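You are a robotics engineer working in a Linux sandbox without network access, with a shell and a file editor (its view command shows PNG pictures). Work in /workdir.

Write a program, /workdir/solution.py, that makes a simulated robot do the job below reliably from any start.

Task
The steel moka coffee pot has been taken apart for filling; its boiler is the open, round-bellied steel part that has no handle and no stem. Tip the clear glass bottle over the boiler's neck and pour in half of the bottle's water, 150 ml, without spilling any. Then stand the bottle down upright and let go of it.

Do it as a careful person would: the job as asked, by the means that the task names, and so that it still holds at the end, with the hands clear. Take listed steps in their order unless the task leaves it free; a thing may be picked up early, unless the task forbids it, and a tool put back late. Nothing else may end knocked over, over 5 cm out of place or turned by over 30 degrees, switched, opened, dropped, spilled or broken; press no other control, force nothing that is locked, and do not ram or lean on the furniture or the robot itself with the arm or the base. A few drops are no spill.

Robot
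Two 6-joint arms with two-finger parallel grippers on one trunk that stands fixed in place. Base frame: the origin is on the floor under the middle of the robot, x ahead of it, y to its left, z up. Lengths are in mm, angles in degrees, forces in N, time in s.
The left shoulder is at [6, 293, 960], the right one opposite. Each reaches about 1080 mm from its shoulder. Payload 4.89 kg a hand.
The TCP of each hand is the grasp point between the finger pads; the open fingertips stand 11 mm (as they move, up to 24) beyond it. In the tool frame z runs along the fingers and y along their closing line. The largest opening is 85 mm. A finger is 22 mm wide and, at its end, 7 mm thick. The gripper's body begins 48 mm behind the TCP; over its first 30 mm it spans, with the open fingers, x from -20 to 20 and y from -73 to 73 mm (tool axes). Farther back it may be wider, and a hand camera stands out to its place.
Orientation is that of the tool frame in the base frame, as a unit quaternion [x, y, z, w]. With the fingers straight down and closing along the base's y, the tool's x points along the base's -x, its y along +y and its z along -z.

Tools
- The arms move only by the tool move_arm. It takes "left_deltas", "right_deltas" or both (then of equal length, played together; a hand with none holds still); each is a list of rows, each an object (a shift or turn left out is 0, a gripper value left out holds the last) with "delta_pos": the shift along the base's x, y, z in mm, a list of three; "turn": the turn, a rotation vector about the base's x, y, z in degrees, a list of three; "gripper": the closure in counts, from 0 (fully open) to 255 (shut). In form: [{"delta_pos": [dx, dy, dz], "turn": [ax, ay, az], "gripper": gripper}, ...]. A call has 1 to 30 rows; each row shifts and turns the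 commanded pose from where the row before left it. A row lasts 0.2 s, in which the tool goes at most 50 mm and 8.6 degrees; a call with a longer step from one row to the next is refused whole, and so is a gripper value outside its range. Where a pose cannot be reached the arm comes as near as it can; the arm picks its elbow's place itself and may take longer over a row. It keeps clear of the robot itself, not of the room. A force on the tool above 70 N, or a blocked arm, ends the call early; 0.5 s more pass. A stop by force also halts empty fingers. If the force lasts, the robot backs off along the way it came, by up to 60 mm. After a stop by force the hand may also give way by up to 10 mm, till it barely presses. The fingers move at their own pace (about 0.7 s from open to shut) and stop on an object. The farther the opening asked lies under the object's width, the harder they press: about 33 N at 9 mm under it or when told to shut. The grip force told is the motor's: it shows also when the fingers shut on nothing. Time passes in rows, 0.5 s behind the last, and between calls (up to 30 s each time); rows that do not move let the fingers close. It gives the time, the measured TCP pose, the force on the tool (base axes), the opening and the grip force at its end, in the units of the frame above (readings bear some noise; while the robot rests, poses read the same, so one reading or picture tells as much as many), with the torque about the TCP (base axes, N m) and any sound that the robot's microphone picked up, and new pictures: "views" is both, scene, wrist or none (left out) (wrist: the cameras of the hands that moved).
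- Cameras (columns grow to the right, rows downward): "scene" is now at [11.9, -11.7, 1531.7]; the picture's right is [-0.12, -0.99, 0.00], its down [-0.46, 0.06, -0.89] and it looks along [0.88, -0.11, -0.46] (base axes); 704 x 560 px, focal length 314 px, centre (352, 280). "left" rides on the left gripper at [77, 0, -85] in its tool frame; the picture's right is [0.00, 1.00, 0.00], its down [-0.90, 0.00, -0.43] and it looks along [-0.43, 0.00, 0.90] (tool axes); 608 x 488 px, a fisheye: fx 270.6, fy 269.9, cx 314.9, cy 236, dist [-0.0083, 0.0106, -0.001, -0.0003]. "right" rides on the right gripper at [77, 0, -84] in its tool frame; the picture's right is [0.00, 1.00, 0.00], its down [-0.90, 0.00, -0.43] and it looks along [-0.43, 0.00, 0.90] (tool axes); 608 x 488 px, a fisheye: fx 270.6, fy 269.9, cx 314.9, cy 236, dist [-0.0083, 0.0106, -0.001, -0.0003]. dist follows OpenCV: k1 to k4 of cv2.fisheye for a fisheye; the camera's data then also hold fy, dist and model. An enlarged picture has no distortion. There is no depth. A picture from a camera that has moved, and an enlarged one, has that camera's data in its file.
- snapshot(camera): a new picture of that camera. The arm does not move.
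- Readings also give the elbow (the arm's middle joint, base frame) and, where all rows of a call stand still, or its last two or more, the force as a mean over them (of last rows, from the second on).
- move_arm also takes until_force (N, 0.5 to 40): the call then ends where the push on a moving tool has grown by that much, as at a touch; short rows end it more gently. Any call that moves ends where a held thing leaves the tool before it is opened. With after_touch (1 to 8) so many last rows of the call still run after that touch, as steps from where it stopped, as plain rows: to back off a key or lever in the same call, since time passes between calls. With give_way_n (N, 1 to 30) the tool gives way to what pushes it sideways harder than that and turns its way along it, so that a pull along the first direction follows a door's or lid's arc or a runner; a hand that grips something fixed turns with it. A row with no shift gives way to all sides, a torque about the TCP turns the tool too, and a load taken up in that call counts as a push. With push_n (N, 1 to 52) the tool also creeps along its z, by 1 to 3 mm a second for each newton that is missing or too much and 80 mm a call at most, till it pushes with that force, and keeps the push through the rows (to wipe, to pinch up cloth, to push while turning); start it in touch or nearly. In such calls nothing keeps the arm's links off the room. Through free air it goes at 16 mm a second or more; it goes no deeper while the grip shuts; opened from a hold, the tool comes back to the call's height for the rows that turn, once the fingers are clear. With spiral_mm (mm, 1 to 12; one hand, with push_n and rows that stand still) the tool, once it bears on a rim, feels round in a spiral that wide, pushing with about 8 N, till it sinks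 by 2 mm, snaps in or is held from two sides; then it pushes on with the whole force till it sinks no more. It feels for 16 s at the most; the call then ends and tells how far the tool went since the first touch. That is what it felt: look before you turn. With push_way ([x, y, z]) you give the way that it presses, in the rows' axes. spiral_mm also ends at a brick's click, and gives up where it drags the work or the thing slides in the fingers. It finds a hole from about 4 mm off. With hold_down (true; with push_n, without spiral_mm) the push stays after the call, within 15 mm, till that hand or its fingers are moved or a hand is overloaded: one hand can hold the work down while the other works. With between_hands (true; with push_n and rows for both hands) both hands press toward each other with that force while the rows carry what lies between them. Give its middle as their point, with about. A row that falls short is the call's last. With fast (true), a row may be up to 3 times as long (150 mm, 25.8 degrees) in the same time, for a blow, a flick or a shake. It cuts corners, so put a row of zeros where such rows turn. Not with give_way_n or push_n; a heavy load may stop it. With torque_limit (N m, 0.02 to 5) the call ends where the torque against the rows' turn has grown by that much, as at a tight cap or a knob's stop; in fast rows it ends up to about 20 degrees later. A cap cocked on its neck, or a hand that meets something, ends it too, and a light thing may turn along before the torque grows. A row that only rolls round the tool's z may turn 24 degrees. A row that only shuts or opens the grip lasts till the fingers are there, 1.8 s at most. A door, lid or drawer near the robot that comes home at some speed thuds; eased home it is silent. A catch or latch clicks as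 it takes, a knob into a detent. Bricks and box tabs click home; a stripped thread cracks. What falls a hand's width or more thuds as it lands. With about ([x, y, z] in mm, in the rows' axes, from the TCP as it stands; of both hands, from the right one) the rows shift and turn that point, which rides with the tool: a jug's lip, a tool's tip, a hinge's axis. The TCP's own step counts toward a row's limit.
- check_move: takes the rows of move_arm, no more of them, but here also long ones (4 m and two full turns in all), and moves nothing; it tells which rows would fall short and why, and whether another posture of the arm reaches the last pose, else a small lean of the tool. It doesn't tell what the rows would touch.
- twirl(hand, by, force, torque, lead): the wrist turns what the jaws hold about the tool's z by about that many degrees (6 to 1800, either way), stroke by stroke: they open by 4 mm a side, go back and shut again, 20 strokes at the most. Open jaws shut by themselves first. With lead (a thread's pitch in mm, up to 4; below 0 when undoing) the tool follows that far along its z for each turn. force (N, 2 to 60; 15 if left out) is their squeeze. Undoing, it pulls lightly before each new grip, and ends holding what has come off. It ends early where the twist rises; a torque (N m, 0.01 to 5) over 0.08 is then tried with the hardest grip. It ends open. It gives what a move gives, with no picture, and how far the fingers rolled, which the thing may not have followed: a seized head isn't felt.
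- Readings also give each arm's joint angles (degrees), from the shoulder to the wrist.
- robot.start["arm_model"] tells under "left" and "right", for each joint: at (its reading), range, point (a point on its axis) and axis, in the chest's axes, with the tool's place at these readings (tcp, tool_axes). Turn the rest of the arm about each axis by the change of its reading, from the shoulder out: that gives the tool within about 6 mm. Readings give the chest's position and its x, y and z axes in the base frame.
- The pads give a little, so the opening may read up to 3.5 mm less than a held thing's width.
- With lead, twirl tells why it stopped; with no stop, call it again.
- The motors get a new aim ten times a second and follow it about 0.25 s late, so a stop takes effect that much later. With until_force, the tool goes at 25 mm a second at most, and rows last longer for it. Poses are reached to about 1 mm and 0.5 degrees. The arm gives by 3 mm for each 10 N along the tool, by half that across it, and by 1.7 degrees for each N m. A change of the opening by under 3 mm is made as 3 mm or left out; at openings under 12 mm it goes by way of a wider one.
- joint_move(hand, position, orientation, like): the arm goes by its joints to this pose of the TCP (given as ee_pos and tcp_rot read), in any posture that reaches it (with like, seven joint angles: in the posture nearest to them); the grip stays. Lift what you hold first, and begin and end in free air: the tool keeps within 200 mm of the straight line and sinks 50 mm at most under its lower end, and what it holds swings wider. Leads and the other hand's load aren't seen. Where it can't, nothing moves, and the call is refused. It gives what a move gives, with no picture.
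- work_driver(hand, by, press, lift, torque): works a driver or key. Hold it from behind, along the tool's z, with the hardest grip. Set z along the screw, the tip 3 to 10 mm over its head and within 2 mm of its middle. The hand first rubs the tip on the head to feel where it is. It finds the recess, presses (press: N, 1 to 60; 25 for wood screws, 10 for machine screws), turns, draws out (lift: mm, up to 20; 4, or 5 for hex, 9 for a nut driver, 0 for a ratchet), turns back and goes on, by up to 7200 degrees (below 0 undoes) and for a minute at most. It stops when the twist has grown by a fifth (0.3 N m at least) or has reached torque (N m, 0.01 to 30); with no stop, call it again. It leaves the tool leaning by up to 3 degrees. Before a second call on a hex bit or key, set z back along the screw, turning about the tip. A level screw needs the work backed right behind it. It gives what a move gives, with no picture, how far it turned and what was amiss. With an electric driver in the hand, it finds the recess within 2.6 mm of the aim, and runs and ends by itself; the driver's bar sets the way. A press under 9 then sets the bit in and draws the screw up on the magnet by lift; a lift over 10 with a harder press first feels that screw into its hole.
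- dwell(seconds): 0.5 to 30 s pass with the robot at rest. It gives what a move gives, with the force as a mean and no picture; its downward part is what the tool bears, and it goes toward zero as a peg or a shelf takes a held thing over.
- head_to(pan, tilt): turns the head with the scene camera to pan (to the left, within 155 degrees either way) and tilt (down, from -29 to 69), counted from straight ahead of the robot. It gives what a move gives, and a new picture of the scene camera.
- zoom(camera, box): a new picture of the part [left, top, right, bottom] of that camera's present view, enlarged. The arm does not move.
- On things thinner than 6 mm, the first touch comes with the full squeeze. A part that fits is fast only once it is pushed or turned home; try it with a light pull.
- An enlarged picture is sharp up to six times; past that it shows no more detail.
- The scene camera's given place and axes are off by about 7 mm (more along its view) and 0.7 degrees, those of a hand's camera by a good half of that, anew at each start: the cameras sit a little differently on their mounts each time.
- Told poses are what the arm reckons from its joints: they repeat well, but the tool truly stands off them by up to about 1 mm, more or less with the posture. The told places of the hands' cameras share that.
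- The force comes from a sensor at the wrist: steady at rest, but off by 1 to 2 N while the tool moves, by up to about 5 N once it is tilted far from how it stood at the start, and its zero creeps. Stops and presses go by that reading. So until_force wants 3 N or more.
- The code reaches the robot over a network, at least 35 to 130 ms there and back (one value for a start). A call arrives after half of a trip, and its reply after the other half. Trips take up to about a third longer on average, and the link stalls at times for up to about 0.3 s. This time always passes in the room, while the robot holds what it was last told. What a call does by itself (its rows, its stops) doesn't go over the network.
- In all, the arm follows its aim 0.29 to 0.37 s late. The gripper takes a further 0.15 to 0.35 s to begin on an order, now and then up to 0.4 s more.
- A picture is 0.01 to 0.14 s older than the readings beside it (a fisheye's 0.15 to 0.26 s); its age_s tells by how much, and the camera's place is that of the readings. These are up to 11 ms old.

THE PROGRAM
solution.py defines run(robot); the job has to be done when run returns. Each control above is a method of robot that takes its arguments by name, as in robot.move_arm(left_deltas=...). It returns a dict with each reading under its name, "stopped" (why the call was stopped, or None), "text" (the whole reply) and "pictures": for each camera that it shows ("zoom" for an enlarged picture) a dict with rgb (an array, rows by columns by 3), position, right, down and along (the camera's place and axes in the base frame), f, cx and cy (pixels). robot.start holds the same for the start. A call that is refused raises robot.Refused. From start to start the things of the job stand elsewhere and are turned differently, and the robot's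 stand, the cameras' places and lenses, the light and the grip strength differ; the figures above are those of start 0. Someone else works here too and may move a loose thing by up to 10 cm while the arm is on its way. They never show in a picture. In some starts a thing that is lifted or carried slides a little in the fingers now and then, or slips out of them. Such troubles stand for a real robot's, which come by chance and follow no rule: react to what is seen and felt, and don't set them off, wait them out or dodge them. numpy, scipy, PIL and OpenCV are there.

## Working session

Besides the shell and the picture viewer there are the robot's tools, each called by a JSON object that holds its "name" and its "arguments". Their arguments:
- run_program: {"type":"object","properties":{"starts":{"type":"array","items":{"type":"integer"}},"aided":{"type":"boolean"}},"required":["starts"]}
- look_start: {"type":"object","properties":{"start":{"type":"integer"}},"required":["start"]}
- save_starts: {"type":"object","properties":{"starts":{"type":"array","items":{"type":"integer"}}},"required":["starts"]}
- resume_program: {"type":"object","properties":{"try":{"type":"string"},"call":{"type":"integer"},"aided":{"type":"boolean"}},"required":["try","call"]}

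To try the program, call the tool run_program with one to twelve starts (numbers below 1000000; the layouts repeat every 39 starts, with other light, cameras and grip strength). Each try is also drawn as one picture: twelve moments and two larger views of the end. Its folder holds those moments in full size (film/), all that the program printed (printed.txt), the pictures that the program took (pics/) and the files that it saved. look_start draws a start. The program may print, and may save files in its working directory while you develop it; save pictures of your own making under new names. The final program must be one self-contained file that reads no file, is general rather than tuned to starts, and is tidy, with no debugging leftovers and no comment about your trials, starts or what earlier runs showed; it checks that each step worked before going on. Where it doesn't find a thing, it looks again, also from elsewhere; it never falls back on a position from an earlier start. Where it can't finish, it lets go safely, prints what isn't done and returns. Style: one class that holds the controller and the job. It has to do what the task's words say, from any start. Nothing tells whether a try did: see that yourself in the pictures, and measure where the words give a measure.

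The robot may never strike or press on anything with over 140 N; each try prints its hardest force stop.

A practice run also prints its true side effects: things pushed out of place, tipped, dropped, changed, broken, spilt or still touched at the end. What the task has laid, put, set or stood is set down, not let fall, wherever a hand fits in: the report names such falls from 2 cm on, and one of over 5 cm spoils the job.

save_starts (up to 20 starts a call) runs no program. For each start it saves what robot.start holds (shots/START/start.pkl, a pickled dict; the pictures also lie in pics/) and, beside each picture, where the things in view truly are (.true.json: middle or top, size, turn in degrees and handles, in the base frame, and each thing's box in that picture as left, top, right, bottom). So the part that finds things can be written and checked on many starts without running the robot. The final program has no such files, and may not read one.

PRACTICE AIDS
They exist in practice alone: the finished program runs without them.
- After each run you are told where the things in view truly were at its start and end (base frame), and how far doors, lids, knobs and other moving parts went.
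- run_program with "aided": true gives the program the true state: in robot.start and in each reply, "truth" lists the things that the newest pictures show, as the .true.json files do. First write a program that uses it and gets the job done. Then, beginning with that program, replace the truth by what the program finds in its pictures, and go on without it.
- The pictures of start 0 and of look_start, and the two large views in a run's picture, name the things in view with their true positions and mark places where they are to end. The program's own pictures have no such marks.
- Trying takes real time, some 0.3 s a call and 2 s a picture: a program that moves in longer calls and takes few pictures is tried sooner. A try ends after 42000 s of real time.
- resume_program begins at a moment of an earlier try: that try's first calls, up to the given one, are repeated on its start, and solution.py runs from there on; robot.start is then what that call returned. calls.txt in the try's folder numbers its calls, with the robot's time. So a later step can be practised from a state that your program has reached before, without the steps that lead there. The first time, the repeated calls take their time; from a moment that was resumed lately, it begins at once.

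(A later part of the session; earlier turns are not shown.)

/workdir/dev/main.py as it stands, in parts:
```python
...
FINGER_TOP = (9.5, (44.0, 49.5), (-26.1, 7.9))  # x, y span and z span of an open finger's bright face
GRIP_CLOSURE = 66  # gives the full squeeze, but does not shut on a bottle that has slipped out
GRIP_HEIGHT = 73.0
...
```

{"name": "run_program", "arguments": {"starts": [33,15,41,59,60,62,63], "aided": true}}

```text
start 33: the program ran to its end; ended at 171 s after 106 calls; force stops 0; side effects: none; picture: runs/017_start33/film.png
truly, at the start (base frame, mm): soda flask middle [780.0, -150.0, 977.0], turned 180.0 degrees; moka pot middle [905.0, 85.0, 940.0], turned -105.0 degrees; ramekin middle [510.0, -585.0, 1442.0], turned 180.0 degrees; hob four zone key middle [744.0, -190.0, 896.0], slid to -0.0 (shut 0.0, open 2.0); espresso cup middle [615.0, -567.0, 1457.0], turned 105.0 degrees; oven temperature dial middle [644.0, -130.0, 807.0], turned to 0.0 degrees (shut 0.0, open 260.0)
truly, at the end (base frame, mm): soda flask middle [810.0, -156.0, 977.0], turned -180.0 degrees; moka pot middle [905.0, 85.0, 940.0], turned -105.0 degrees; hob two zone key middle [744.0, -110.0, 896.0], slid to -0.0 (shut 0.0, open 2.0); hob three zone key middle [744.0, -150.0, 896.0], slid to -0.0 (shut 0.0, open 2.0); hob four zone key middle [744.0, -190.0, 896.0], slid to -0.0 (shut 0.0, open 2.0); oven temperature dial middle [644.0, -130.0, 807.0], turned to 0.0 degrees (shut 0.0, open 260.0); oven mode dial middle [644.0, 210.0, 807.0], turned to 0.0 degrees (shut 0.0, open 270.0); ramekin middle [510.0, -585.0, 1442.0], turned 180.0 degrees; espresso cup middle [615.0, -567.0, 1457.0], turned 105.0 degrees; open caddy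 middle [890.0, -450.0, 970.0], turned -170.0 degrees; narrow drawer middle [861.0, -406.0, 785.0], slid to 0.0 (shut 0.0, open 405.0)
truly, parts that move: hob four zone key slides from 0 (shut) to 2 (open) mm: -0 at the start, -0 to -0 on the way, -0 at the end; oven temperature dial turns from 0 (shut) to 260 (open) degrees: 0 at the start, 0 to 0 on the way, 0 at the end; hob power key slides from 0 (shut) to 2 (open) mm: -0 at the start, -0 to -0 on the way, -0 at the end; hob minus key slides from 0 (shut) to 2 (open) mm: -0 at the start, -0 to -0 on the way, -0 at the end; hob plus key slides from 0 (shut) to 2 (open) mm: -0 at the start, -0 to -0 on the way, -0 at the end; oven mode dial turns from 0 (shut) to 270 (open) degrees: 0 at the start, 0 to 0 on the way, 0 at the end; moka pot lid turns from 0 (shut) to 105 (open) degrees: -0 at the start, -0 to -0 on the way, -0 at the end; hob one zone key slides from 0 (shut) to 2 (open) mm: -0 at the start, -0 to -0 on the way, -0 at the end
Done: poured 146 of 302 ml; the bottle stands upright.
rounds 3 fails ['aim']
empty width 63.2 slides ['88.', '70.9', '71.', '70.2', '88.9', '89.2', '83.9', '77.8', '78.2', '70.6', '70.3', '89.5', '89.5', '89.2', '89.8', '89.', '89.3', '89.5']

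start 15: the program ran to its end; ended at 67 s after 38 calls; force stops 0; side effects: none; picture: runs/017_start15/film.png
truly, at the start (base frame, mm): soda flask middle [780.0, -100.0, 977.0], turned 180.0 degrees; moka pot middle [873.0, 163.0, 940.0], turned 106.0 degrees; hob two zone key middle [744.0, -60.0, 896.0], slid to -0.0 (shut 0.0, open 2.0); ramekin middle [510.0, -535.0, 1442.0], turned 180.0 degrees
truly, at the end (base frame, mm): soda flask middle [796.0, -101.0, 977.0], turned -180.0 degrees; moka pot middle [873.0, 163.0, 940.0], turned 106.0 degrees; hob one zone key middle [744.0, -20.0, 896.0], slid to -0.0 (shut 0.0, open 2.0); hob two zone key middle [744.0, -60.0, 896.0], slid to -0.0 (shut 0.0, open 2.0); hob three zone key middle [744.0, -100.0, 896.0], slid to -0.0 (shut 0.0, open 2.0); hob four zone key middle [744.0, -140.0, 896.0], slid to -0.0 (shut 0.0, open 2.0); hob power key middle [744.0, 120.0, 896.0], slid to -0.0 (shut 0.0, open 2.0); oven temperature dial middle [644.0, -80.0, 807.0], turned to 0.0 degrees (shut 0.0, open 260.0); oven mode dial middle [644.0, 260.0, 807.0], turned to 0.0 degrees (shut 0.0, open 270.0); open caddy middle [835.0, -400.0, 970.0], turned -170.0 degrees; ramekin middle [510.0, -535.0, 1442.0], turned 180.0 degrees
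truly, parts that move: hob two zone key slides from 0 (shut) to 2 (open) mm: -0 at the start, -0 to -0 on the way, -0 at the end; hob power key slides from 0 (shut) to 2 (open) mm: -0 at the start, -0 to -0 on the way, -0 at the end; hob plus key slides from 0 (shut) to 2 (open) mm: -0 at the start, -0 to -0 on the way, -0 at the end; hob one zone key slides from 0 (shut) to 2 (open) mm: -0 at the start, -0 to -0 on the way, -0 at the end; oven mode dial turns from 0 (shut) to 270 (open) degrees: 0 at the start, 0 to 0 on the way, 0 at the end; oven temperature dial turns from 0 (shut) to 260 (open) degrees: 0 at the start, 0 to 0 on the way, 0 at the end; hob minus key slides from 0 (shut) to 2 (open) mm: -0 at the start, -0 to -0 on the way, -0 at the end; hob three zone key slides from 0 (shut) to 2 (open) mm: 1.5 at the start, -0 to 1.5 on the way, -0 at the end
Done: poured 154 of 305 ml; the bottle stands upright.
rounds 1 fails []
empty width 63.3 slides ['89.8', '89.7', '89.7', '89.7', '89.9', '89.8', '89.8']

start 41: the program ran to its end; ended at 112 s after 70 calls; force stops 0; side effects: none; picture: runs/017_start41/film.png
truly, at the start (base frame, mm): soda flask middle [780.0, -100.0, 977.0], turned 180.0 degrees; moka pot middle [981.0, 92.0, 940.0], turned -49.0 degrees; hob four zone key middle [744.0, -140.0, 896.0], slid to -0.0 (shut 0.0, open 2.0); hob two zone key middle [744.0, -60.0, 896.0], slid to -0.0 (shut 0.0, open 2.0); ramekin middle [510.0, -535.0, 1442.0], turned 180.0 degrees; serving dish middle [700.0, -460.0, 918.0], turned 180.0 degrees; espresso cup middle [615.0, -517.0, 1457.0], turned 105.0 degrees; oven temperature dial middle [644.0, -80.0, 807.0], turned to 0.0 degrees (shut 0.0, open 260.0); open caddy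 middle [835.0, -400.0, 970.0], turned -170.0 degrees; hob plus key middle [744.0, 40.0, 896.0], slid to -0.0 (shut 0.0, open 2.0)
truly, at the end (base frame, mm): soda flask middle [800.0, -103.0, 977.0], turned -177.0 degrees; moka pot middle [981.0, 92.0, 940.0], turned -49.0 degrees; hob two zone key middle [744.0, -60.0, 896.0], slid to -0.0 (shut 0.0, open 2.0); hob three zone key middle [744.0, -100.0, 896.0], slid to -0.0 (shut 0.0, open 2.0); hob four zone key middle [744.0, -140.0, 896.0], slid to -0.0 (shut 0.0, open 2.0); oven temperature dial middle [644.0, -80.0, 807.0], turned to 0.0 degrees (shut 0.0, open 260.0); oven mode dial middle [644.0, 260.0, 807.0], turned to 0.0 degrees (shut 0.0, open 270.0); ramekin middle [510.0, -535.0, 1442.0], turned 180.0 degrees; open caddy middle [835.0, -400.0, 970.0], turned -170.0 degrees; serving dish middle [700.0, -460.0, 918.0], turned 180.0 degrees; espresso cup middle [615.0, -517.0, 1457.0], turned 105.0 degrees; narrow drawer middle [861.0, -356.0, 785.0], slid to 0.0 (shut 0.0, open 405.0)
truly, parts that move: hob four zone key slides from 0 (shut) to 2 (open) mm: -0 at the start, -0 to -0 on the way, -0 at the end; hob two zone key slides from 0 (shut) to 2 (open) mm: -0 at the start, -0 to -0 on the way, -0 at the end; oven temperature dial turns from 0 (shut) to 260 (open) degrees: 0 at the start, 0 to 0 on the way, 0 at the end; hob plus key slides from 0 (shut) to 2 (open) mm: -0 at the start, -0 to -0 on the way, -0 at the end; hob power key slides from 0 (shut) to 2 (open) mm: -0 at the start, -0 to -0 on the way, -0 at the end; hob minus key slides from 0 (shut) to 2 (open) mm: -0 at the start, -0 to -0 on the way, -0 at the end; oven mode dial turns from 0 (shut) to 270 (open) degrees: 0 at the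 start, 0 to 0 on the way, 0 at the end; hob one zone key slides from 0 (shut) to 2 (open) mm: -0 at the start, -0 to -0 on the way, -0 at the end
Done: poured 147 of 303 ml; the bottle stands upright.
rounds 2 fails []
empty width 63.1 slides ['89.7', '50.4', '50.4', '50.2', '88.9', '89.8', '89.', '89.5', '89.2', '85.2', '85.', '84.7']

start 59: the program ran to its end; ended at 126 s after 77 calls; force stops 0; side effects: none; picture: runs/017_start59/film.png
truly, at the start (base frame, mm): soda flask middle [780.0, -150.0, 977.0], turned 180.0 degrees; moka pot middle [929.0, 146.0, 940.0], turned -61.0 degrees; hob four zone key middle [744.0, -190.0, 896.0], slid to -0.0 (shut 0.0, open 2.0); serving dish middle [686.0, -510.0, 918.0], turned 180.0 degrees; open caddy middle [821.0, -450.0, 970.0], turned -170.0 degrees; hob two zone key middle [744.0, -110.0, 896.0], slid to -0.0 (shut 0.0, open 2.0); moka pot lid middle [780.0, 441.0, 992.0], turned to -0.0 degrees (shut 0.0, open 105.0); sugar bowl middle [730.0, -585.0, 1450.0], turned 180.0 degrees; hob one zone key middle [744.0, -70.0, 896.0], slid to -0.0 (shut 0.0, open 2.0); hob power key middle [744.0, 70.0, 896.0], slid to -0.0 (shut 0.0, open 2.0); oven temperature dial middle [644.0, -130.0, 807.0], turned to -0.0 degrees (shut 0.0, open 260.0); oven mode dial middle [644.0, 210.0, 807.0], turned to -0.0 degrees (shut 0.0, open 270.0); hob minus key middle [744.0, 30.0, 896.0], slid to -0.0 (shut 0.0, open 2.0); moka pot top middle [756.0, 440.0, 939.0], turned 180.0 degrees
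truly, at the end (base frame, mm): soda flask middle [808.0, -154.0, 977.0], turned -180.0 degrees; moka pot middle [929.0, 146.0, 940.0], turned -61.0 degrees; hob one zone key middle [744.0, -70.0, 896.0], slid to -0.0 (shut 0.0, open 2.0); hob two zone key middle [744.0, -110.0, 896.0], slid to -0.0 (shut 0.0, open 2.0); hob plus key middle [744.0, -10.0, 896.0], slid to -0.0 (shut 0.0, open 2.0); hob three zone key middle [744.0, -150.0, 896.0], slid to -0.0 (shut 0.0, open 2.0); hob four zone key middle [744.0, -190.0, 896.0], slid to -0.0 (shut 0.0, open 2.0); oven temperature dial middle [644.0, -130.0, 807.0], turned to -0.0 degrees (shut 0.0, open 260.0); serving dish middle [686.0, -510.0, 918.0], turned 180.0 degrees; oven mode dial middle [644.0, 210.0, 807.0], turned to -0.0 degrees (shut 0.0, open 270.0); open caddy middle [821.0, -450.0, 970.0], turned -170.0 degrees; sugar bowl middle [730.0, -585.0, 1450.0], turned 180.0 degrees; narrow drawer middle [861.0, -406.0, 785.0], slid to 0.0 (shut 0.0, open 405.0)
truly, parts that move: hob four zone key slides from 0 (shut) to 2 (open) mm: -0 at the start, -0 to -0 on the way, -0 at the end; hob two zone key slides from 0 (shut) to 2 (open) mm: -0 at the start, -0 to -0 on the way, -0 at the end; moka pot lid turns from 0 (shut) to 105 (open) degrees: -0 at the start, -0 to -0 on the way, -0 at the end; hob one zone key slides from 0 (shut) to 2 (open) mm: -0 at the start, -0 to -0 on the way, -0 at the end; hob power key slides from 0 (shut) to 2 (open) mm: -0 at the start, -0 to -0 on the way, -0 at the end; oven temperature dial turns from 0 (shut) to 260 (open) degrees: -0 at the start, -0 to -0 on the way, -0 at the end; oven mode dial turns from 0 (shut) to 270 (open) degrees: -0 at the start, -0 to -0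 on the way, -0 at the end; hob minus key slides from 0 (shut) to 2 (open) mm: -0 at the start, -0 to -0 on the way, -0 at the end
Done: poured 156 of 303 ml; the bottle stands upright.
rounds 2 fails ['aim']
empty width 63.2 slides ['88.9', '88.9', '84.2', '79.6', '78.7', '79.4', '79.4', '88.9', '89.2', '89.2', '89.7', '89.3', '88.9', '89.7']

start 60: the program ran to its end; ended at 66 s after 41 calls; force stops 0; side effects: none; picture: runs/017_start60/film.png
truly, at the start (base frame, mm): soda flask middle [780.0, -200.0, 977.0], turned 180.0 degrees; moka pot middle [986.0, -24.0, 940.0], turned -149.0 degrees; ramekin middle [510.0, -635.0, 1442.0], turned -180.0 degrees; hob four zone key middle [744.0, -240.0, 896.0], slid to -0.0 (shut 0.0, open 2.0); espresso cup middle [615.0, -617.0, 1457.0], turned 105.0 degrees; hob two zone key middle [744.0, -160.0, 896.0], slid to -0.0 (shut 0.0, open 2.0); oven temperature dial middle [644.0, -180.0, 807.0], turned to 0.0 degrees (shut 0.0, open 260.0)
truly, at the end (base frame, mm): soda flask middle [808.0, -207.0, 977.0], turned 179.0 degrees; moka pot middle [986.0, -24.0, 940.0], turned -149.0 degrees; hob two zone key middle [744.0, -160.0, 896.0], slid to -0.0 (shut 0.0, open 2.0); hob three zone key middle [744.0, -200.0, 896.0], slid to -0.0 (shut 0.0, open 2.0); hob four zone key middle [744.0, -240.0, 896.0], slid to -0.0 (shut 0.0, open 2.0); oven temperature dial middle [644.0, -180.0, 807.0], turned to 0.0 degrees (shut 0.0, open 260.0); oven mode dial middle [644.0, 160.0, 807.0], turned to 0.0 degrees (shut 0.0, open 270.0); ramekin middle [510.0, -635.0, 1442.0], turned -180.0 degrees; espresso cup middle [615.0, -617.0, 1457.0], turned 105.0 degrees; open caddy middle [890.0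, -521.0, 970.0], turned -170.0 degrees; narrow drawer middle [861.0, -456.0, 785.0], slid to 0.0 (shut 0.0, open 405.0)
truly, parts that move: hob four zone key slides from 0 (shut) to 2 (open) mm: -0 at the start, -0 to -0 on the way, -0 at the end; hob two zone key slides from 0 (shut) to 2 (open) mm: -0 at the start, -0 to -0 on the way, -0 at the end; oven temperature dial turns from 0 (shut) to 260 (open) degrees: 0 at the start, 0 to 0 on the way, 0 at the end; hob power key slides from 0 (shut) to 2 (open) mm: -0 at the start, -0 to -0 on the way, -0 at the end; oven mode dial turns from 0 (shut) to 270 (open) degrees: 0 at the start, 0 to 0 on the way, 0 at the end; moka pot lid turns from 0 (shut) to 105 (open) degrees: -0 at the start, -0 to -0 on the way, -0 at the end; hob minus key slides from 0 (shut) to 2 (open) mm: -0 at the start, -0 to -0 on the way, -0 at the end; hob plus key slides from 0 (shut) to 2 (open) mm: -0 at the start, -0 to -0 on the way, -0 at the end
Done: poured 152 of 303 ml; the bottle stands upright.
rounds 1 fails []
empty width 63.1 slides ['88.5', '82.3', '82.8', '82.8', '82.9', '82.9', '77.2']

start 62: the program ran to its end; ended at 74 s after 45 calls; force stops 0; side effects: none; picture: runs/017_start62/film.png
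truly, at the start (base frame, mm): soda flask middle [780.0, -200.0, 977.0], turned 180.0 degrees; moka pot middle [972.0, 35.0, 940.0], turned 113.0 degrees
truly, at the end (base frame, mm): soda flask middle [808.0, -207.0, 977.0], turned 176.0 degrees; moka pot middle [972.0, 35.0, 940.0], turned 113.0 degrees; hob two zone key middle [744.0, -160.0, 896.0], slid to -0.0 (shut 0.0, open 2.0); hob three zone key middle [744.0, -200.0, 896.0], slid to -0.0 (shut 0.0, open 2.0); hob four zone key middle [744.0, -240.0, 896.0], slid to -0.0 (shut 0.0, open 2.0); oven temperature dial middle [644.0, -180.0, 807.0], turned to 0.0 degrees (shut 0.0, open 260.0); oven mode dial middle [644.0, 160.0, 807.0], turned to 0.0 degrees (shut 0.0, open 270.0); open caddy middle [850.0, -500.0, 970.0], turned -170.0 degrees; narrow drawer middle [861.0, -456.0, 785.0], slid to 0.0 (shut 0.0, open 405.0)
truly, parts that move: oven mode dial turns from 0 (shut) to 270 (open) degrees: 0 at the start, 0 to 0 on the way, 0 at the end; moka pot lid turns from 0 (shut) to 105 (open) degrees: -0 at the start, -0 to -0 on the way, -0 at the end; oven temperature dial turns from 0 (shut) to 260 (open) degrees: 0 at the start, 0 to 0 on the way, 0 at the end; hob power key slides from 0 (shut) to 2 (open) mm: -0 at the start, -0 to -0 on the way, -0 at the end; hob minus key slides from 0 (shut) to 2 (open) mm: -0 at the start, -0 to -0 on the way, -0 at the end; hob plus key slides from 0 (shut) to 2 (open) mm: -0 at the start, -0 to -0 on the way, -0 at the end; hob one zone key slides from 0 (shut) to 2 (open) mm: -0 at the start, -0 to -0 on the way, -0 at the end; hob two zone key slides from 0 (shut) to 2 (open) mm: -0 at the start, -0 to -0 on the way, -0 at the end
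Done: poured 149 of 302 ml; the bottle stands upright.
rounds 1 fails []
empty width 63.2 slides ['89.5', '89.4', '83.8', '83.8', '84.7', '84.7', '79.6', '79.5']

start 63: the program ran to its end; ended at 196 s after 129 calls; force stops 0; side effects: none; picture: runs/017_start63/film.png
truly, at the start (base frame, mm): soda flask middle [775.0, -267.0, 977.0], turned 61.0 degrees; moka pot middle [933.0, 52.0, 940.0], turned -52.0 degrees
truly, at the end (base frame, mm): soda flask middle [826.0, -51.0, 977.0], turned 79.0 degrees; moka pot middle [933.0, 52.0, 940.0], turned -51.0 degrees; hob power key middle [744.0, -30.0, 896.0], slid to -0.0 (shut 0.0, open 2.0); hob minus key middle [744.0, -70.0, 896.0], slid to -0.0 (shut 0.0, open 2.0); hob one zone key middle [744.0, -170.0, 896.0], slid to -0.0 (shut 0.0, open 2.0); oven mode dial middle [644.0, 110.0, 807.0], turned to 0.0 degrees (shut 0.0, open 270.0); hob two zone key middle [744.0, -210.0, 896.0], slid to -0.0 (shut 0.0, open 2.0); moka pot lid middle [779.0, 341.0, 992.0], turned to -0.0 degrees (shut 0.0, open 105.0); oven temperature dial middle [644.0, -230.0, 807.0], turned to -0.0 degrees (shut 0.0, open 260.0); moka pot top middle [755.0, 340.0, 939.0], turned -180.0 degrees; moka coffee basket middle [1000.0, 280.0, 930.0], turned 180.0 degrees
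truly, parts that move: oven mode dial turns from 0 (shut) to 270 (open) degrees: 0 at the start, 0 to 0 on the way, 0 at the end; moka pot lid turns from 0 (shut) to 105 (open) degrees: -0 at the start, -0 to -0 on the way, -0 at the end; hob power key slides from 0 (shut) to 2 (open) mm: -0 at the start, -0 to -0 on the way, -0 at the end; hob minus key slides from 0 (shut) to 2 (open) mm: -0 at the start, -0 to -0 on the way, -0 at the end; hob plus key slides from 0 (shut) to 2 (open) mm: -0 at the start, -0 to -0 on the way, -0 at the end; hob one zone key slides from 0 (shut) to 2 (open) mm: -0 at the start, -0 to -0 on the way, -0 at the end; hob two zone key slides from 0 (shut) to 2 (open) mm: -0 at the start, -0 to -0 on the way, -0 at the end; hob three zone key slides from 0 (shut) to 2 (open) mm: 1.5 at the start, -0 to 1.5 on the way, -0 at the end
Done: poured 148 of 302 ml; the bottle stands upright.
rounds 4 fails ['aim', 'put_down']
empty width 63.2 slides ['88.', '67.3', '67.', '66.9', '88.9', '89.7', '47.', '46.9', '54.4', '88.6', '48.6', '48.6', '48.6', '89.2', '89.5', '89.2', '88.', '85.', '78.1', '78.4']
```

```bash
cd /workdir/runs; awk '/^> pick_up/{n++} n==2 || (n==3 && c++<8)' 017_start63/log.txt | grep -vE "fingers" | cut -c1-230 | sed -n '12,70p'; cd ../dev; sed 's/^GRIP_CLOSURE = 66/GRIP_CLOSURE = 255/' main.py | cat - wrap.py > ../solution.py; cat >> ../solution.py <<'EOF'

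_run0 = run


def run(robot):
    _run0(robot)
    print("slides", [l.split("[")[1].split()[0] for l in _LOG if "fit held" in l])
EOF
```

```text
> close_in
    41 move_arm n4 t65.3 p[ 739.7 -214.4  967.3] w85.0 f[2.7 1.9 2.1] 
      fit standing #17 [ 795.9 -263.9  895.1] 0.70 err [-0.1 -0.9 -0.9] water 303
      fit standing #17 [ 795.9 -263.8  895.2] 0.71 err [-0.1 -0.8 -0.8] water 303
    43 move_arm n1 t67.6 p[ 749.1 -223.1  968.6] w85.0 f[3.3 2.3 2.1] 
    44 move_arm n7 t69.8 p[ 794.7 -262.4  968.1] w85.0 f[2.9 2.7 2.1] 
      fit held #18 [88.9 -0.2  1.2 -0.3] 0.42 true [89.9 -0.4  1.4]
    46 move_arm n1 t72.3 p[ 794.6 -262.3  968. ] w76.8 f[3.6 1.7 2.5] 
    47 move_arm n6 t74.3 p[ 795.5 -263.2 1007.9] w76.8 f[ 2.9  2.6 -2.9] 
> pour
      fit held #19 [89.7 -0.5  2.   0. ] 0.43 true [90.1 -0.4  1.7]
> aim
    49 move_arm n15 t79.2 p[ 813.2  -41.  1010.7] w76.8 f[3.  0.7 2. ] 
      fit held #20 [47.   0.2  7.6  0.6] 0.49 true [47.3  0.4  7. ]
    51 dwell n0 t81.3 p[ 813.1  -41.  1010.7] w76.8 f[2.8 1.1 1.7] 
< aim False
> put_down
      fit held #21 [46.9  0.2  7.6  0.6] 0.49 true [47.3  0.4  7.1]
    53 dwell n0 t83.5 p[ 813.1  -41.  1010.7] w76.8 f[2.8 1.2 1.7] 
    54 move_arm n3 t84.8 p[ 813.3  -40.9 1047.8] w69.8 f[ 3.8  1.9 -2.9] 
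      fit held #22 [54.4 -0.6 -7.  -9.6] 0.18 true [16.2  0.1  6. ]
    56 dwell n0 t87.0 p[ 813.5  -41.  1049.5] w69.8 f[ 3.6  2.1 -3.3] 
> let_go
    57 move_arm n1 t88.4 p[ 813.5  -41.  1049.5] w85.0 f[3.7 1.6 2.4] 
    58 move_arm n5 t90.2 p[ 751.2   -3.5 1049.7] w85.0 f[3.4 1.4 2.1] 
< put_down False
    59 move_arm n7 t92.4 p[ 699.9   27.6 1120.6] w85.0 f[3.7 1.6 1.4] 
> survey
    60 move_arm n5 t94.1 p[ 539.9   80.1 1149.8] w85.0 f[3.6 0.2 1.7] 
      fit standing #23 [813.4 -41.4 898.4] 0.75 err [-3.6  3.6  2.4] water 305
      fit standing #23 [816.2 -42.6 896.4] 0.76 err [-0.8  2.4  0.4] water 303
      fit boiler #23 [932.8  54.  894.9] 0.64 err [-0.2  2.  -1.1]
> pick_up
> close_in
    62 move_arm n6 t98.0 p[ 624.5   65.6 1039.3] w85.0 f[3.4 1.8 2.1] 
      fit standing #24 [817.1 -45.  895.6] 0.65 err [ 0.1 -0.  -0.4] water 304
      fit standing #24 [817.7 -45.2 895.4] 0.65 err [ 0.7 -0.2 -0.6] water 304
      fit boiler #25 [932.   53.2 897.3] 0.43 err [-1.   1.2  1.3]
> close_in
```

{"name": "run_program", "arguments": {"starts": [33,15,41,53,59,60,62,63], "aided": true}}

```text
start 33: the program ran to its end; ended at 112 s after 68 calls; force stops 0; side effects: none; picture: runs/018_start33/film.png
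truly, at the start (base frame, mm): soda flask middle [780.0, -150.0, 977.0], turned 180.0 degrees; moka pot middle [905.0, 85.0, 940.0], turned -105.0 degrees; ramekin middle [510.0, -585.0, 1442.0], turned 180.0 degrees; hob four zone key middle [744.0, -190.0, 896.0], slid to -0.0 (shut 0.0, open 2.0); espresso cup middle [615.0, -567.0, 1457.0], turned 105.0 degrees; oven temperature dial middle [644.0, -130.0, 807.0], turned to 0.0 degrees (shut 0.0, open 260.0)
truly, at the end (base frame, mm): soda flask middle [810.0, -154.0, 977.0], turned 179.0 degrees; moka pot middle [905.0, 85.0, 940.0], turned -105.0 degrees; hob two zone key middle [744.0, -110.0, 896.0], slid to -0.0 (shut 0.0, open 2.0); hob three zone key middle [744.0, -150.0, 896.0], slid to -0.0 (shut 0.0, open 2.0); hob four zone key middle [744.0, -190.0, 896.0], slid to -0.0 (shut 0.0, open 2.0); oven temperature dial middle [644.0, -130.0, 807.0], turned to 0.0 degrees (shut 0.0, open 260.0); oven mode dial middle [644.0, 210.0, 807.0], turned to 0.0 degrees (shut 0.0, open 270.0); ramekin middle [510.0, -585.0, 1442.0], turned 180.0 degrees; espresso cup middle [615.0, -567.0, 1457.0], turned 105.0 degrees; open caddy middle [890.0, -450.0, 970.0], turned -170.0 degrees; narrow drawer middle [861.0, -406.0, 785.0], slid to 0.0 (shut 0.0, open 405.0)
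truly, parts that move: hob four zone key slides from 0 (shut) to 2 (open) mm: -0 at the start, -0 to -0 on the way, -0 at the end; oven temperature dial turns from 0 (shut) to 260 (open) degrees: 0 at the start, 0 to 0 on the way, 0 at the end; hob power key slides from 0 (shut) to 2 (open) mm: -0 at the start, -0 to -0 on the way, -0 at the end; hob minus key slides from 0 (shut) to 2 (open) mm: -0 at the start, -0 to -0 on the way, -0 at the end; hob plus key slides from 0 (shut) to 2 (open) mm: -0 at the start, -0 to -0 on the way, -0 at the end; oven mode dial turns from 0 (shut) to 270 (open) degrees: 0 at the start, 0 to 0 on the way, 0 at the end; moka pot lid turns from 0 (shut) to 105 (open) degrees: -0 at the start, -0 to -0 on the way, -0 at the end; hob one zone key slides from 0 (shut) to 2 (open) mm: -0 at the start, -0 to -0 on the way, -0 at the end
Done: poured 148 of 301 ml; the bottle stands upright.
rounds 2 fails []
slides ['88.9', '54.9', '54.7', '54.7', '88.8', '88.9', '89.', '87.1', '87.1', '83.3', '83.5']

start 15: the program ran to its end; ended at 109 s after 66 calls; force stops 0; side effects: none; picture: runs/018_start15/film.png
truly, at the start (base frame, mm): soda flask middle [780.0, -100.0, 977.0], turned 180.0 degrees; moka pot middle [873.0, 163.0, 940.0], turned 106.0 degrees; hob two zone key middle [744.0, -60.0, 896.0], slid to -0.0 (shut 0.0, open 2.0); ramekin middle [510.0, -535.0, 1442.0], turned 180.0 degrees
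truly, at the end (base frame, mm): soda flask middle [795.0, -100.0, 977.0], turned -178.0 degrees; moka pot middle [873.0, 163.0, 940.0], turned 106.0 degrees; hob one zone key middle [744.0, -20.0, 896.0], slid to -0.0 (shut 0.0, open 2.0); hob two zone key middle [744.0, -60.0, 896.0], slid to -0.0 (shut 0.0, open 2.0); hob three zone key middle [744.0, -100.0, 896.0], slid to -0.0 (shut 0.0, open 2.0); hob four zone key middle [744.0, -140.0, 896.0], slid to -0.0 (shut 0.0, open 2.0); hob power key middle [744.0, 120.0, 896.0], slid to -0.0 (shut 0.0, open 2.0); oven temperature dial middle [644.0, -80.0, 807.0], turned to 0.0 degrees (shut 0.0, open 260.0); oven mode dial middle [644.0, 260.0, 807.0], turned to 0.0 degrees (shut 0.0, open 270.0); open caddy middle [835.0, -400.0, 970.0], turned -170.0 degrees; ramekin middle [510.0, -535.0, 1442.0], turned 180.0 degrees
truly, parts that move: hob two zone key slides from 0 (shut) to 2 (open) mm: -0 at the start, -0 to -0 on the way, -0 at the end; hob power key slides from 0 (shut) to 2 (open) mm: -0 at the start, -0 to -0 on the way, -0 at the end; hob plus key slides from 0 (shut) to 2 (open) mm: -0 at the start, -0 to -0 on the way, -0 at the end; hob one zone key slides from 0 (shut) to 2 (open) mm: -0 at the start, -0 to -0 on the way, -0 at the end; oven mode dial turns from 0 (shut) to 270 (open) degrees: 0 at the start, 0 to 0 on the way, 0 at the end; oven temperature dial turns from 0 (shut) to 260 (open) degrees: 0 at the start, 0 to 0 on the way, 0 at the end; hob minus key slides from 0 (shut) to 2 (open) mm: -0 at the start, -0 to -0 on the way, -0 at the end; hob three zone key slides from 0 (shut) to 2 (open) mm: 1.5 at the start, -0 to 1.5 on the way, -0 at the end
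Done: poured 145 of 304 ml; the bottle stands upright.
rounds 2 fails []
slides ['89.8', '49.9', '50.', '50.5', '89.6', '89.7', '89.5', '90.1', '89.9', '89.3', '89.4']

start 41: the program ran to its end; ended at 68 s after 40 calls; force stops 0; side effects: none; picture: runs/018_start41/film.png
truly, at the start (base frame, mm): soda flask middle [780.0, -100.0, 977.0], turned 180.0 degrees; moka pot middle [981.0, 92.0, 940.0], turned -49.0 degrees; hob four zone key middle [744.0, -140.0, 896.0], slid to -0.0 (shut 0.0, open 2.0); hob two zone key middle [744.0, -60.0, 896.0], slid to -0.0 (shut 0.0, open 2.0); ramekin middle [510.0, -535.0, 1442.0], turned 180.0 degrees; serving dish middle [700.0, -460.0, 918.0], turned 180.0 degrees; espresso cup middle [615.0, -517.0, 1457.0], turned 105.0 degrees; oven temperature dial middle [644.0, -80.0, 807.0], turned to 0.0 degrees (shut 0.0, open 260.0); open caddy middle [835.0, -400.0, 970.0], turned -170.0 degrees; hob plus key middle [744.0, 40.0, 896.0], slid to -0.0 (shut 0.0, open 2.0)
truly, at the end (base frame, mm): soda flask middle [798.0, -100.0, 977.0], turned -178.0 degrees; moka pot middle [981.0, 92.0, 940.0], turned -49.0 degrees; hob two zone key middle [744.0, -60.0, 896.0], slid to -0.0 (shut 0.0, open 2.0); hob three zone key middle [744.0, -100.0, 896.0], slid to -0.0 (shut 0.0, open 2.0); hob four zone key middle [744.0, -140.0, 896.0], slid to -0.0 (shut 0.0, open 2.0); oven temperature dial middle [644.0, -80.0, 807.0], turned to 0.0 degrees (shut 0.0, open 260.0); oven mode dial middle [644.0, 260.0, 807.0], turned to 0.0 degrees (shut 0.0, open 270.0); ramekin middle [510.0, -535.0, 1442.0], turned 180.0 degrees; open caddy middle [835.0, -400.0, 970.0], turned -170.0 degrees; serving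 dish middle [700.0, -460.0, 918.0], turned 180.0 degrees; espresso cup middle [615.0, -517.0, 1457.0], turned 105.0 degrees
truly, parts that move: hob four zone key slides from 0 (shut) to 2 (open) mm: -0 at the start, -0 to -0 on the way, -0 at the end; hob two zone key slides from 0 (shut) to 2 (open) mm: -0 at the start, -0 to -0 on the way, -0 at the end; oven temperature dial turns from 0 (shut) to 260 (open) degrees: 0 at the start, 0 to 0 on the way, 0 at the end; hob plus key slides from 0 (shut) to 2 (open) mm: -0 at the start, -0 to -0 on the way, -0 at the end; hob power key slides from 0 (shut) to 2 (open) mm: -0 at the start, -0 to -0 on the way, -0 at the end; hob minus key slides from 0 (shut) to 2 (open) mm: -0 at the start, -0 to -0 on the way, -0 at the end; oven mode dial turns from 0 (shut) to 270 (open) degrees: 0 at the start, 0 to 0 on the way, 0 at the end; hob one zone key slides from 0 (shut) to 2 (open) mm: -0 at the start, -0 to -0 on the way, -0 at the end
Done: poured 151 of 303 ml; the bottle stands upright.
rounds 1 fails []
slides ['89.7', '89.5', '89.6', '89.5', '89.7', '90.', '90.', '89.']

start 53: the program ran to its end; ended at 62 s after 37 calls; force stops 0; side effects: none; picture: runs/018_start53/film.png
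truly, at the start (base frame, mm): soda flask middle [780.0, -200.0, 977.0], turned 180.0 degrees; moka pot middle [914.0, -37.0, 940.0], turned 68.0 degrees; hob four zone key middle [744.0, -240.0, 896.0], slid to -0.0 (shut 0.0, open 2.0); hob two zone key middle [744.0, -160.0, 896.0], slid to -0.0 (shut 0.0, open 2.0)
truly, at the end (base frame, mm): soda flask middle [797.0, -200.0, 977.0], turned 178.0 degrees; moka pot middle [914.0, -37.0, 940.0], turned 68.0 degrees; hob two zone key middle [744.0, -160.0, 896.0], slid to -0.0 (shut 0.0, open 2.0); hob three zone key middle [744.0, -200.0, 896.0], slid to -0.0 (shut 0.0, open 2.0); hob four zone key middle [744.0, -240.0, 896.0], slid to -0.0 (shut 0.0, open 2.0); oven temperature dial middle [644.0, -180.0, 807.0], turned to 0.0 degrees (shut 0.0, open 260.0); oven mode dial middle [644.0, 160.0, 807.0], turned to -0.0 degrees (shut 0.0, open 270.0); open caddy middle [851.0, -500.0, 970.0], turned -170.0 degrees; espresso cup middle [615.0, -617.0, 1457.0], turned 105.0 degrees
truly, parts that move: hob four zone key slides from 0 (shut) to 2 (open) mm: -0 at the start, -0 to -0 on the way, -0 at the end; hob two zone key slides from 0 (shut) to 2 (open) mm: -0 at the start, -0 to -0 on the way, -0 at the end; hob power key slides from 0 (shut) to 2 (open) mm: -0 at the start, -0 to -0 on the way, -0 at the end; oven mode dial turns from 0 (shut) to 270 (open) degrees: -0 at the start, -0 to -0 on the way, -0 at the end; moka pot lid turns from 0 (shut) to 105 (open) degrees: -0 at the start, -0 to -0 on the way, -0 at the end; oven temperature dial turns from 0 (shut) to 260 (open) degrees: 0 at the start, 0 to 0 on the way, 0 at the end; hob minus key slides from 0 (shut) to 2 (open) mm: -0 at the start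, -0 to -0 on the way, -0 at the end; hob plus key slides from 0 (shut) to 2 (open) mm: -0 at the start, -0 to -0 on the way, -0 at the end
Done: poured 156 of 303 ml; the bottle stands upright.
rounds 1 fails []
slides ['91.1', '91.', '90.8', '91.', '91.', '90.7', '91.2']

start 59: the program ran to its end; ended at 108 s after 68 calls; force stops 0; side effects: none; picture: runs/018_start59/film.png
truly, at the start (base frame, mm): soda flask middle [780.0, -150.0, 977.0], turned 180.0 degrees; moka pot middle [929.0, 146.0, 940.0], turned -61.0 degrees; hob four zone key middle [744.0, -190.0, 896.0], slid to -0.0 (shut 0.0, open 2.0); serving dish middle [686.0, -510.0, 918.0], turned 180.0 degrees; open caddy middle [821.0, -450.0, 970.0], turned -170.0 degrees; hob two zone key middle [744.0, -110.0, 896.0], slid to -0.0 (shut 0.0, open 2.0); moka pot lid middle [780.0, 441.0, 992.0], turned to -0.0 degrees (shut 0.0, open 105.0); sugar bowl middle [730.0, -585.0, 1450.0], turned 180.0 degrees; hob one zone key middle [744.0, -70.0, 896.0], slid to -0.0 (shut 0.0, open 2.0); hob power key middle [744.0, 70.0, 896.0], slid to -0.0 (shut 0.0, open 2.0); oven temperature dial middle [644.0, -130.0, 807.0], turned to -0.0 degrees (shut 0.0, open 260.0); oven mode dial middle [644.0, 210.0, 807.0], turned to -0.0 degrees (shut 0.0, open 270.0); hob minus key middle [744.0, 30.0, 896.0], slid to -0.0 (shut 0.0, open 2.0); moka pot top middle [756.0, 440.0, 939.0], turned 180.0 degrees
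truly, at the end (base frame, mm): soda flask middle [805.0, -154.0, 977.0], turned -180.0 degrees; moka pot middle [929.0, 146.0, 940.0], turned -61.0 degrees; hob one zone key middle [744.0, -70.0, 896.0], slid to -0.0 (shut 0.0, open 2.0); hob two zone key middle [744.0, -110.0, 896.0], slid to -0.0 (shut 0.0, open 2.0); hob three zone key middle [744.0, -150.0, 896.0], slid to -0.0 (shut 0.0, open 2.0); hob four zone key middle [744.0, -190.0, 896.0], slid to -0.0 (shut 0.0, open 2.0); oven temperature dial middle [644.0, -130.0, 807.0], turned to -0.0 degrees (shut 0.0, open 260.0); oven mode dial middle [644.0, 210.0, 807.0], turned to -0.0 degrees (shut 0.0, open 270.0); serving dish middle [686.0, -510.0, 918.0], turned 180.0 degrees; open caddy middle [821.0, -450.0, 970.0], turned -170.0 degrees; sugar bowl middle [730.0, -585.0, 1450.0], turned 180.0 degrees; narrow drawer middle [861.0, -406.0, 785.0], slid to 0.0 (shut 0.0, open 405.0)
truly, parts that move: hob four zone key slides from 0 (shut) to 2 (open) mm: -0 at the start, -0 to -0 on the way, -0 at the end; hob two zone key slides from 0 (shut) to 2 (open) mm: -0 at the start, -0 to -0 on the way, -0 at the end; moka pot lid turns from 0 (shut) to 105 (open) degrees: -0 at the start, -0 to -0 on the way, -0 at the end; hob one zone key slides from 0 (shut) to 2 (open) mm: -0 at the start, -0 to -0 on the way, -0 at the end; hob power key slides from 0 (shut) to 2 (open) mm: -0 at the start, -0 to -0 on the way, -0 at the end; oven temperature dial turns from 0 (shut) to 260 (open) degrees: -0 at the start, -0 to -0 on the way, -0 at the end; oven mode dial turns from 0 (shut) to 270 (open) degrees: -0 at the start, -0 to -0 on the way, -0 at the end; hob minus key slides from 0 (shut) to 2 (open) mm: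 -0 at the start, -0 to -0 on the way, -0 at the end
Done: poured 147 of 303 ml; the bottle stands upright.
rounds 2 fails []
slides ['89.6', '57.2', '56.9', '56.8', '89.2', '89.2', '86.2', '86.7', '86.8', '86.4', '81.2']

start 60: the program ran to its end; ended at 62 s after 37 calls; force stops 0; side effects: none; picture: runs/018_start60/film.png
truly, at the start (base frame, mm): soda flask middle [780.0, -200.0, 977.0], turned 180.0 degrees; moka pot middle [986.0, -24.0, 940.0], turned -149.0 degrees; ramekin middle [510.0, -635.0, 1442.0], turned -180.0 degrees; hob four zone key middle [744.0, -240.0, 896.0], slid to -0.0 (shut 0.0, open 2.0); espresso cup middle [615.0, -617.0, 1457.0], turned 105.0 degrees; hob two zone key middle [744.0, -160.0, 896.0], slid to -0.0 (shut 0.0, open 2.0); oven temperature dial middle [644.0, -180.0, 807.0], turned to 0.0 degrees (shut 0.0, open 260.0)
truly, at the end (base frame, mm): soda flask middle [802.0, -203.0, 977.0], turned 179.0 degrees; moka pot middle [986.0, -24.0, 940.0], turned -149.0 degrees; hob two zone key middle [744.0, -160.0, 896.0], slid to -0.0 (shut 0.0, open 2.0); hob three zone key middle [744.0, -200.0, 896.0], slid to -0.0 (shut 0.0, open 2.0); hob four zone key middle [744.0, -240.0, 896.0], slid to -0.0 (shut 0.0, open 2.0); oven temperature dial middle [644.0, -180.0, 807.0], turned to 0.0 degrees (shut 0.0, open 260.0); oven mode dial middle [644.0, 160.0, 807.0], turned to 0.0 degrees (shut 0.0, open 270.0); ramekin middle [510.0, -635.0, 1442.0], turned -180.0 degrees; espresso cup middle [615.0, -617.0, 1457.0], turned 105.0 degrees
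truly, parts that move: hob four zone key slides from 0 (shut) to 2 (open) mm: -0 at the start, -0 to -0 on the way, -0 at the end; hob two zone key slides from 0 (shut) to 2 (open) mm: -0 at the start, -0 to -0 on the way, -0 at the end; oven temperature dial turns from 0 (shut) to 260 (open) degrees: 0 at the start, 0 to 0 on the way, 0 at the end; hob power key slides from 0 (shut) to 2 (open) mm: -0 at the start, -0 to -0 on the way, -0 at the end; oven mode dial turns from 0 (shut) to 270 (open) degrees: 0 at the start, 0 to 0 on the way, 0 at the end; moka pot lid turns from 0 (shut) to 105 (open) degrees: -0 at the start, -0 to -0 on the way, -0 at the end; hob minus key slides from 0 (shut) to 2 (open) mm: -0 at the start, -0 to -0 on the way, -0 at the end; hob plus key slides from 0 (shut) to 2 (open) mm: -0 at the start, -0 to -0 on the way, -0 at the end
Done: poured 152 of 303 ml; the bottle stands upright.
rounds 1 fails []
slides ['89.2', '88.9', '89.', '89.', '88.9', '84.', '84.2']

start 62: the program ran to its end; ended at 110 s after 66 calls; force stops 0; side effects: none; picture: runs/018_start62/film.png
truly, at the start (base frame, mm): soda flask middle [780.0, -200.0, 977.0], turned 180.0 degrees; moka pot middle [972.0, 35.0, 940.0], turned 113.0 degrees
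truly, at the end (base frame, mm): soda flask middle [799.0, -200.0, 977.0], turned 179.0 degrees; moka pot middle [972.0, 35.0, 940.0], turned 113.0 degrees; hob two zone key middle [744.0, -160.0, 896.0], slid to -0.0 (shut 0.0, open 2.0); hob three zone key middle [744.0, -200.0, 896.0], slid to -0.0 (shut 0.0, open 2.0); hob four zone key middle [744.0, -240.0, 896.0], slid to -0.0 (shut 0.0, open 2.0); oven temperature dial middle [644.0, -180.0, 807.0], turned to 0.0 degrees (shut 0.0, open 260.0); oven mode dial middle [644.0, 160.0, 807.0], turned to 0.0 degrees (shut 0.0, open 270.0); open caddy middle [850.0, -500.0, 970.0], turned -170.0 degrees
truly, parts that move: oven mode dial turns from 0 (shut) to 270 (open) degrees: 0 at the start, 0 to 0 on the way, 0 at the end; moka pot lid turns from 0 (shut) to 105 (open) degrees: -0 at the start, -0 to -0 on the way, -0 at the end; oven temperature dial turns from 0 (shut) to 260 (open) degrees: 0 at the start, 0 to 0 on the way, 0 at the end; hob power key slides from 0 (shut) to 2 (open) mm: -0 at the start, -0 to -0 on the way, -0 at the end; hob minus key slides from 0 (shut) to 2 (open) mm: -0 at the start, -0 to -0 on the way, -0 at the end; hob plus key slides from 0 (shut) to 2 (open) mm: -0 at the start, -0 to -0 on the way, -0 at the end; hob one zone key slides from 0 (shut) to 2 (open) mm: -0 at the start, -0 to -0 on the way, -0 at the end; hob two zone key slides from 0 (shut) to 2 (open) mm: -0 at the start, -0 to -0 on the way, -0 at the end
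Done: poured 154 of 302 ml; the bottle stands upright.
rounds 2 fails []
slides ['89.', '50.2', '50.2', '49.8', '90.2', '89.5', '89.3', '89.6', '89.7', '89.4', '89.8']

start 63: the program ran to its end; ended at 196 s after 118 calls; force stops 0; side effects: none; picture: runs/018_start63/film.png
truly, at the start (base frame, mm): soda flask middle [775.0, -267.0, 977.0], turned 61.0 degrees; moka pot middle [933.0, 52.0, 940.0], turned -52.0 degrees
truly, at the end (base frame, mm): soda flask middle [809.0, -271.0, 977.0], turned 67.0 degrees; moka pot middle [933.0, 52.0, 940.0], turned -51.0 degrees; hob two zone key middle [744.0, -210.0, 896.0], slid to -0.0 (shut 0.0, open 2.0); hob three zone key middle [744.0, -250.0, 896.0], slid to -0.0 (shut 0.0, open 2.0); hob four zone key middle [744.0, -290.0, 896.0], slid to -0.0 (shut 0.0, open 2.0); oven temperature dial middle [644.0, -230.0, 807.0], turned to -0.0 degrees (shut 0.0, open 260.0); oven mode dial middle [644.0, 110.0, 807.0], turned to 0.0 degrees (shut 0.0, open 270.0); open caddy middle [845.0, -550.0, 970.0], turned -170.0 degrees; narrow drawer middle [861.0, -506.0, 785.0], slid to 0.0 (shut 0.0, open 405.0); serving dish middle [710.0, -610.0, 918.0], turned -180.0 degrees
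truly, parts that move: oven mode dial turns from 0 (shut) to 270 (open) degrees: 0 at the start, 0 to 0 on the way, 0 at the end; moka pot lid turns from 0 (shut) to 105 (open) degrees: -0 at the start, -0 to -0 on the way, -0 at the end; hob power key slides from 0 (shut) to 2 (open) mm: -0 at the start, -0 to -0 on the way, -0 at the end; hob minus key slides from 0 (shut) to 2 (open) mm: -0 at the start, -0 to -0 on the way, -0 at the end; hob plus key slides from 0 (shut) to 2 (open) mm: -0 at the start, -0 to -0 on the way, -0 at the end; hob one zone key slides from 0 (shut) to 2 (open) mm: -0 at the start, -0 to -0 on the way, -0 at the end; hob two zone key slides from 0 (shut) to 2 (open) mm: -0 at the start, -0 to -0 on the way, -0 at the end; hob three zone key slides from 0 (shut) to 2 (open) mm: 1.5 at the start, -0 to 1.5 on the way, -0 at the end
Done: poured 152 of 302 ml; the bottle stands upright.
rounds 4 fails ['aim', 'put_down', 'put_down']
slides ['88.8', '88.6', '47.9', '47.9', '47.8', '89.2', '48.', '48.', '65.5', '89.7', '48.7', '48.7', '65.2', '88.9', '89.8', '84.2', '85.2', '85.2', '84.6', '84.4']
```

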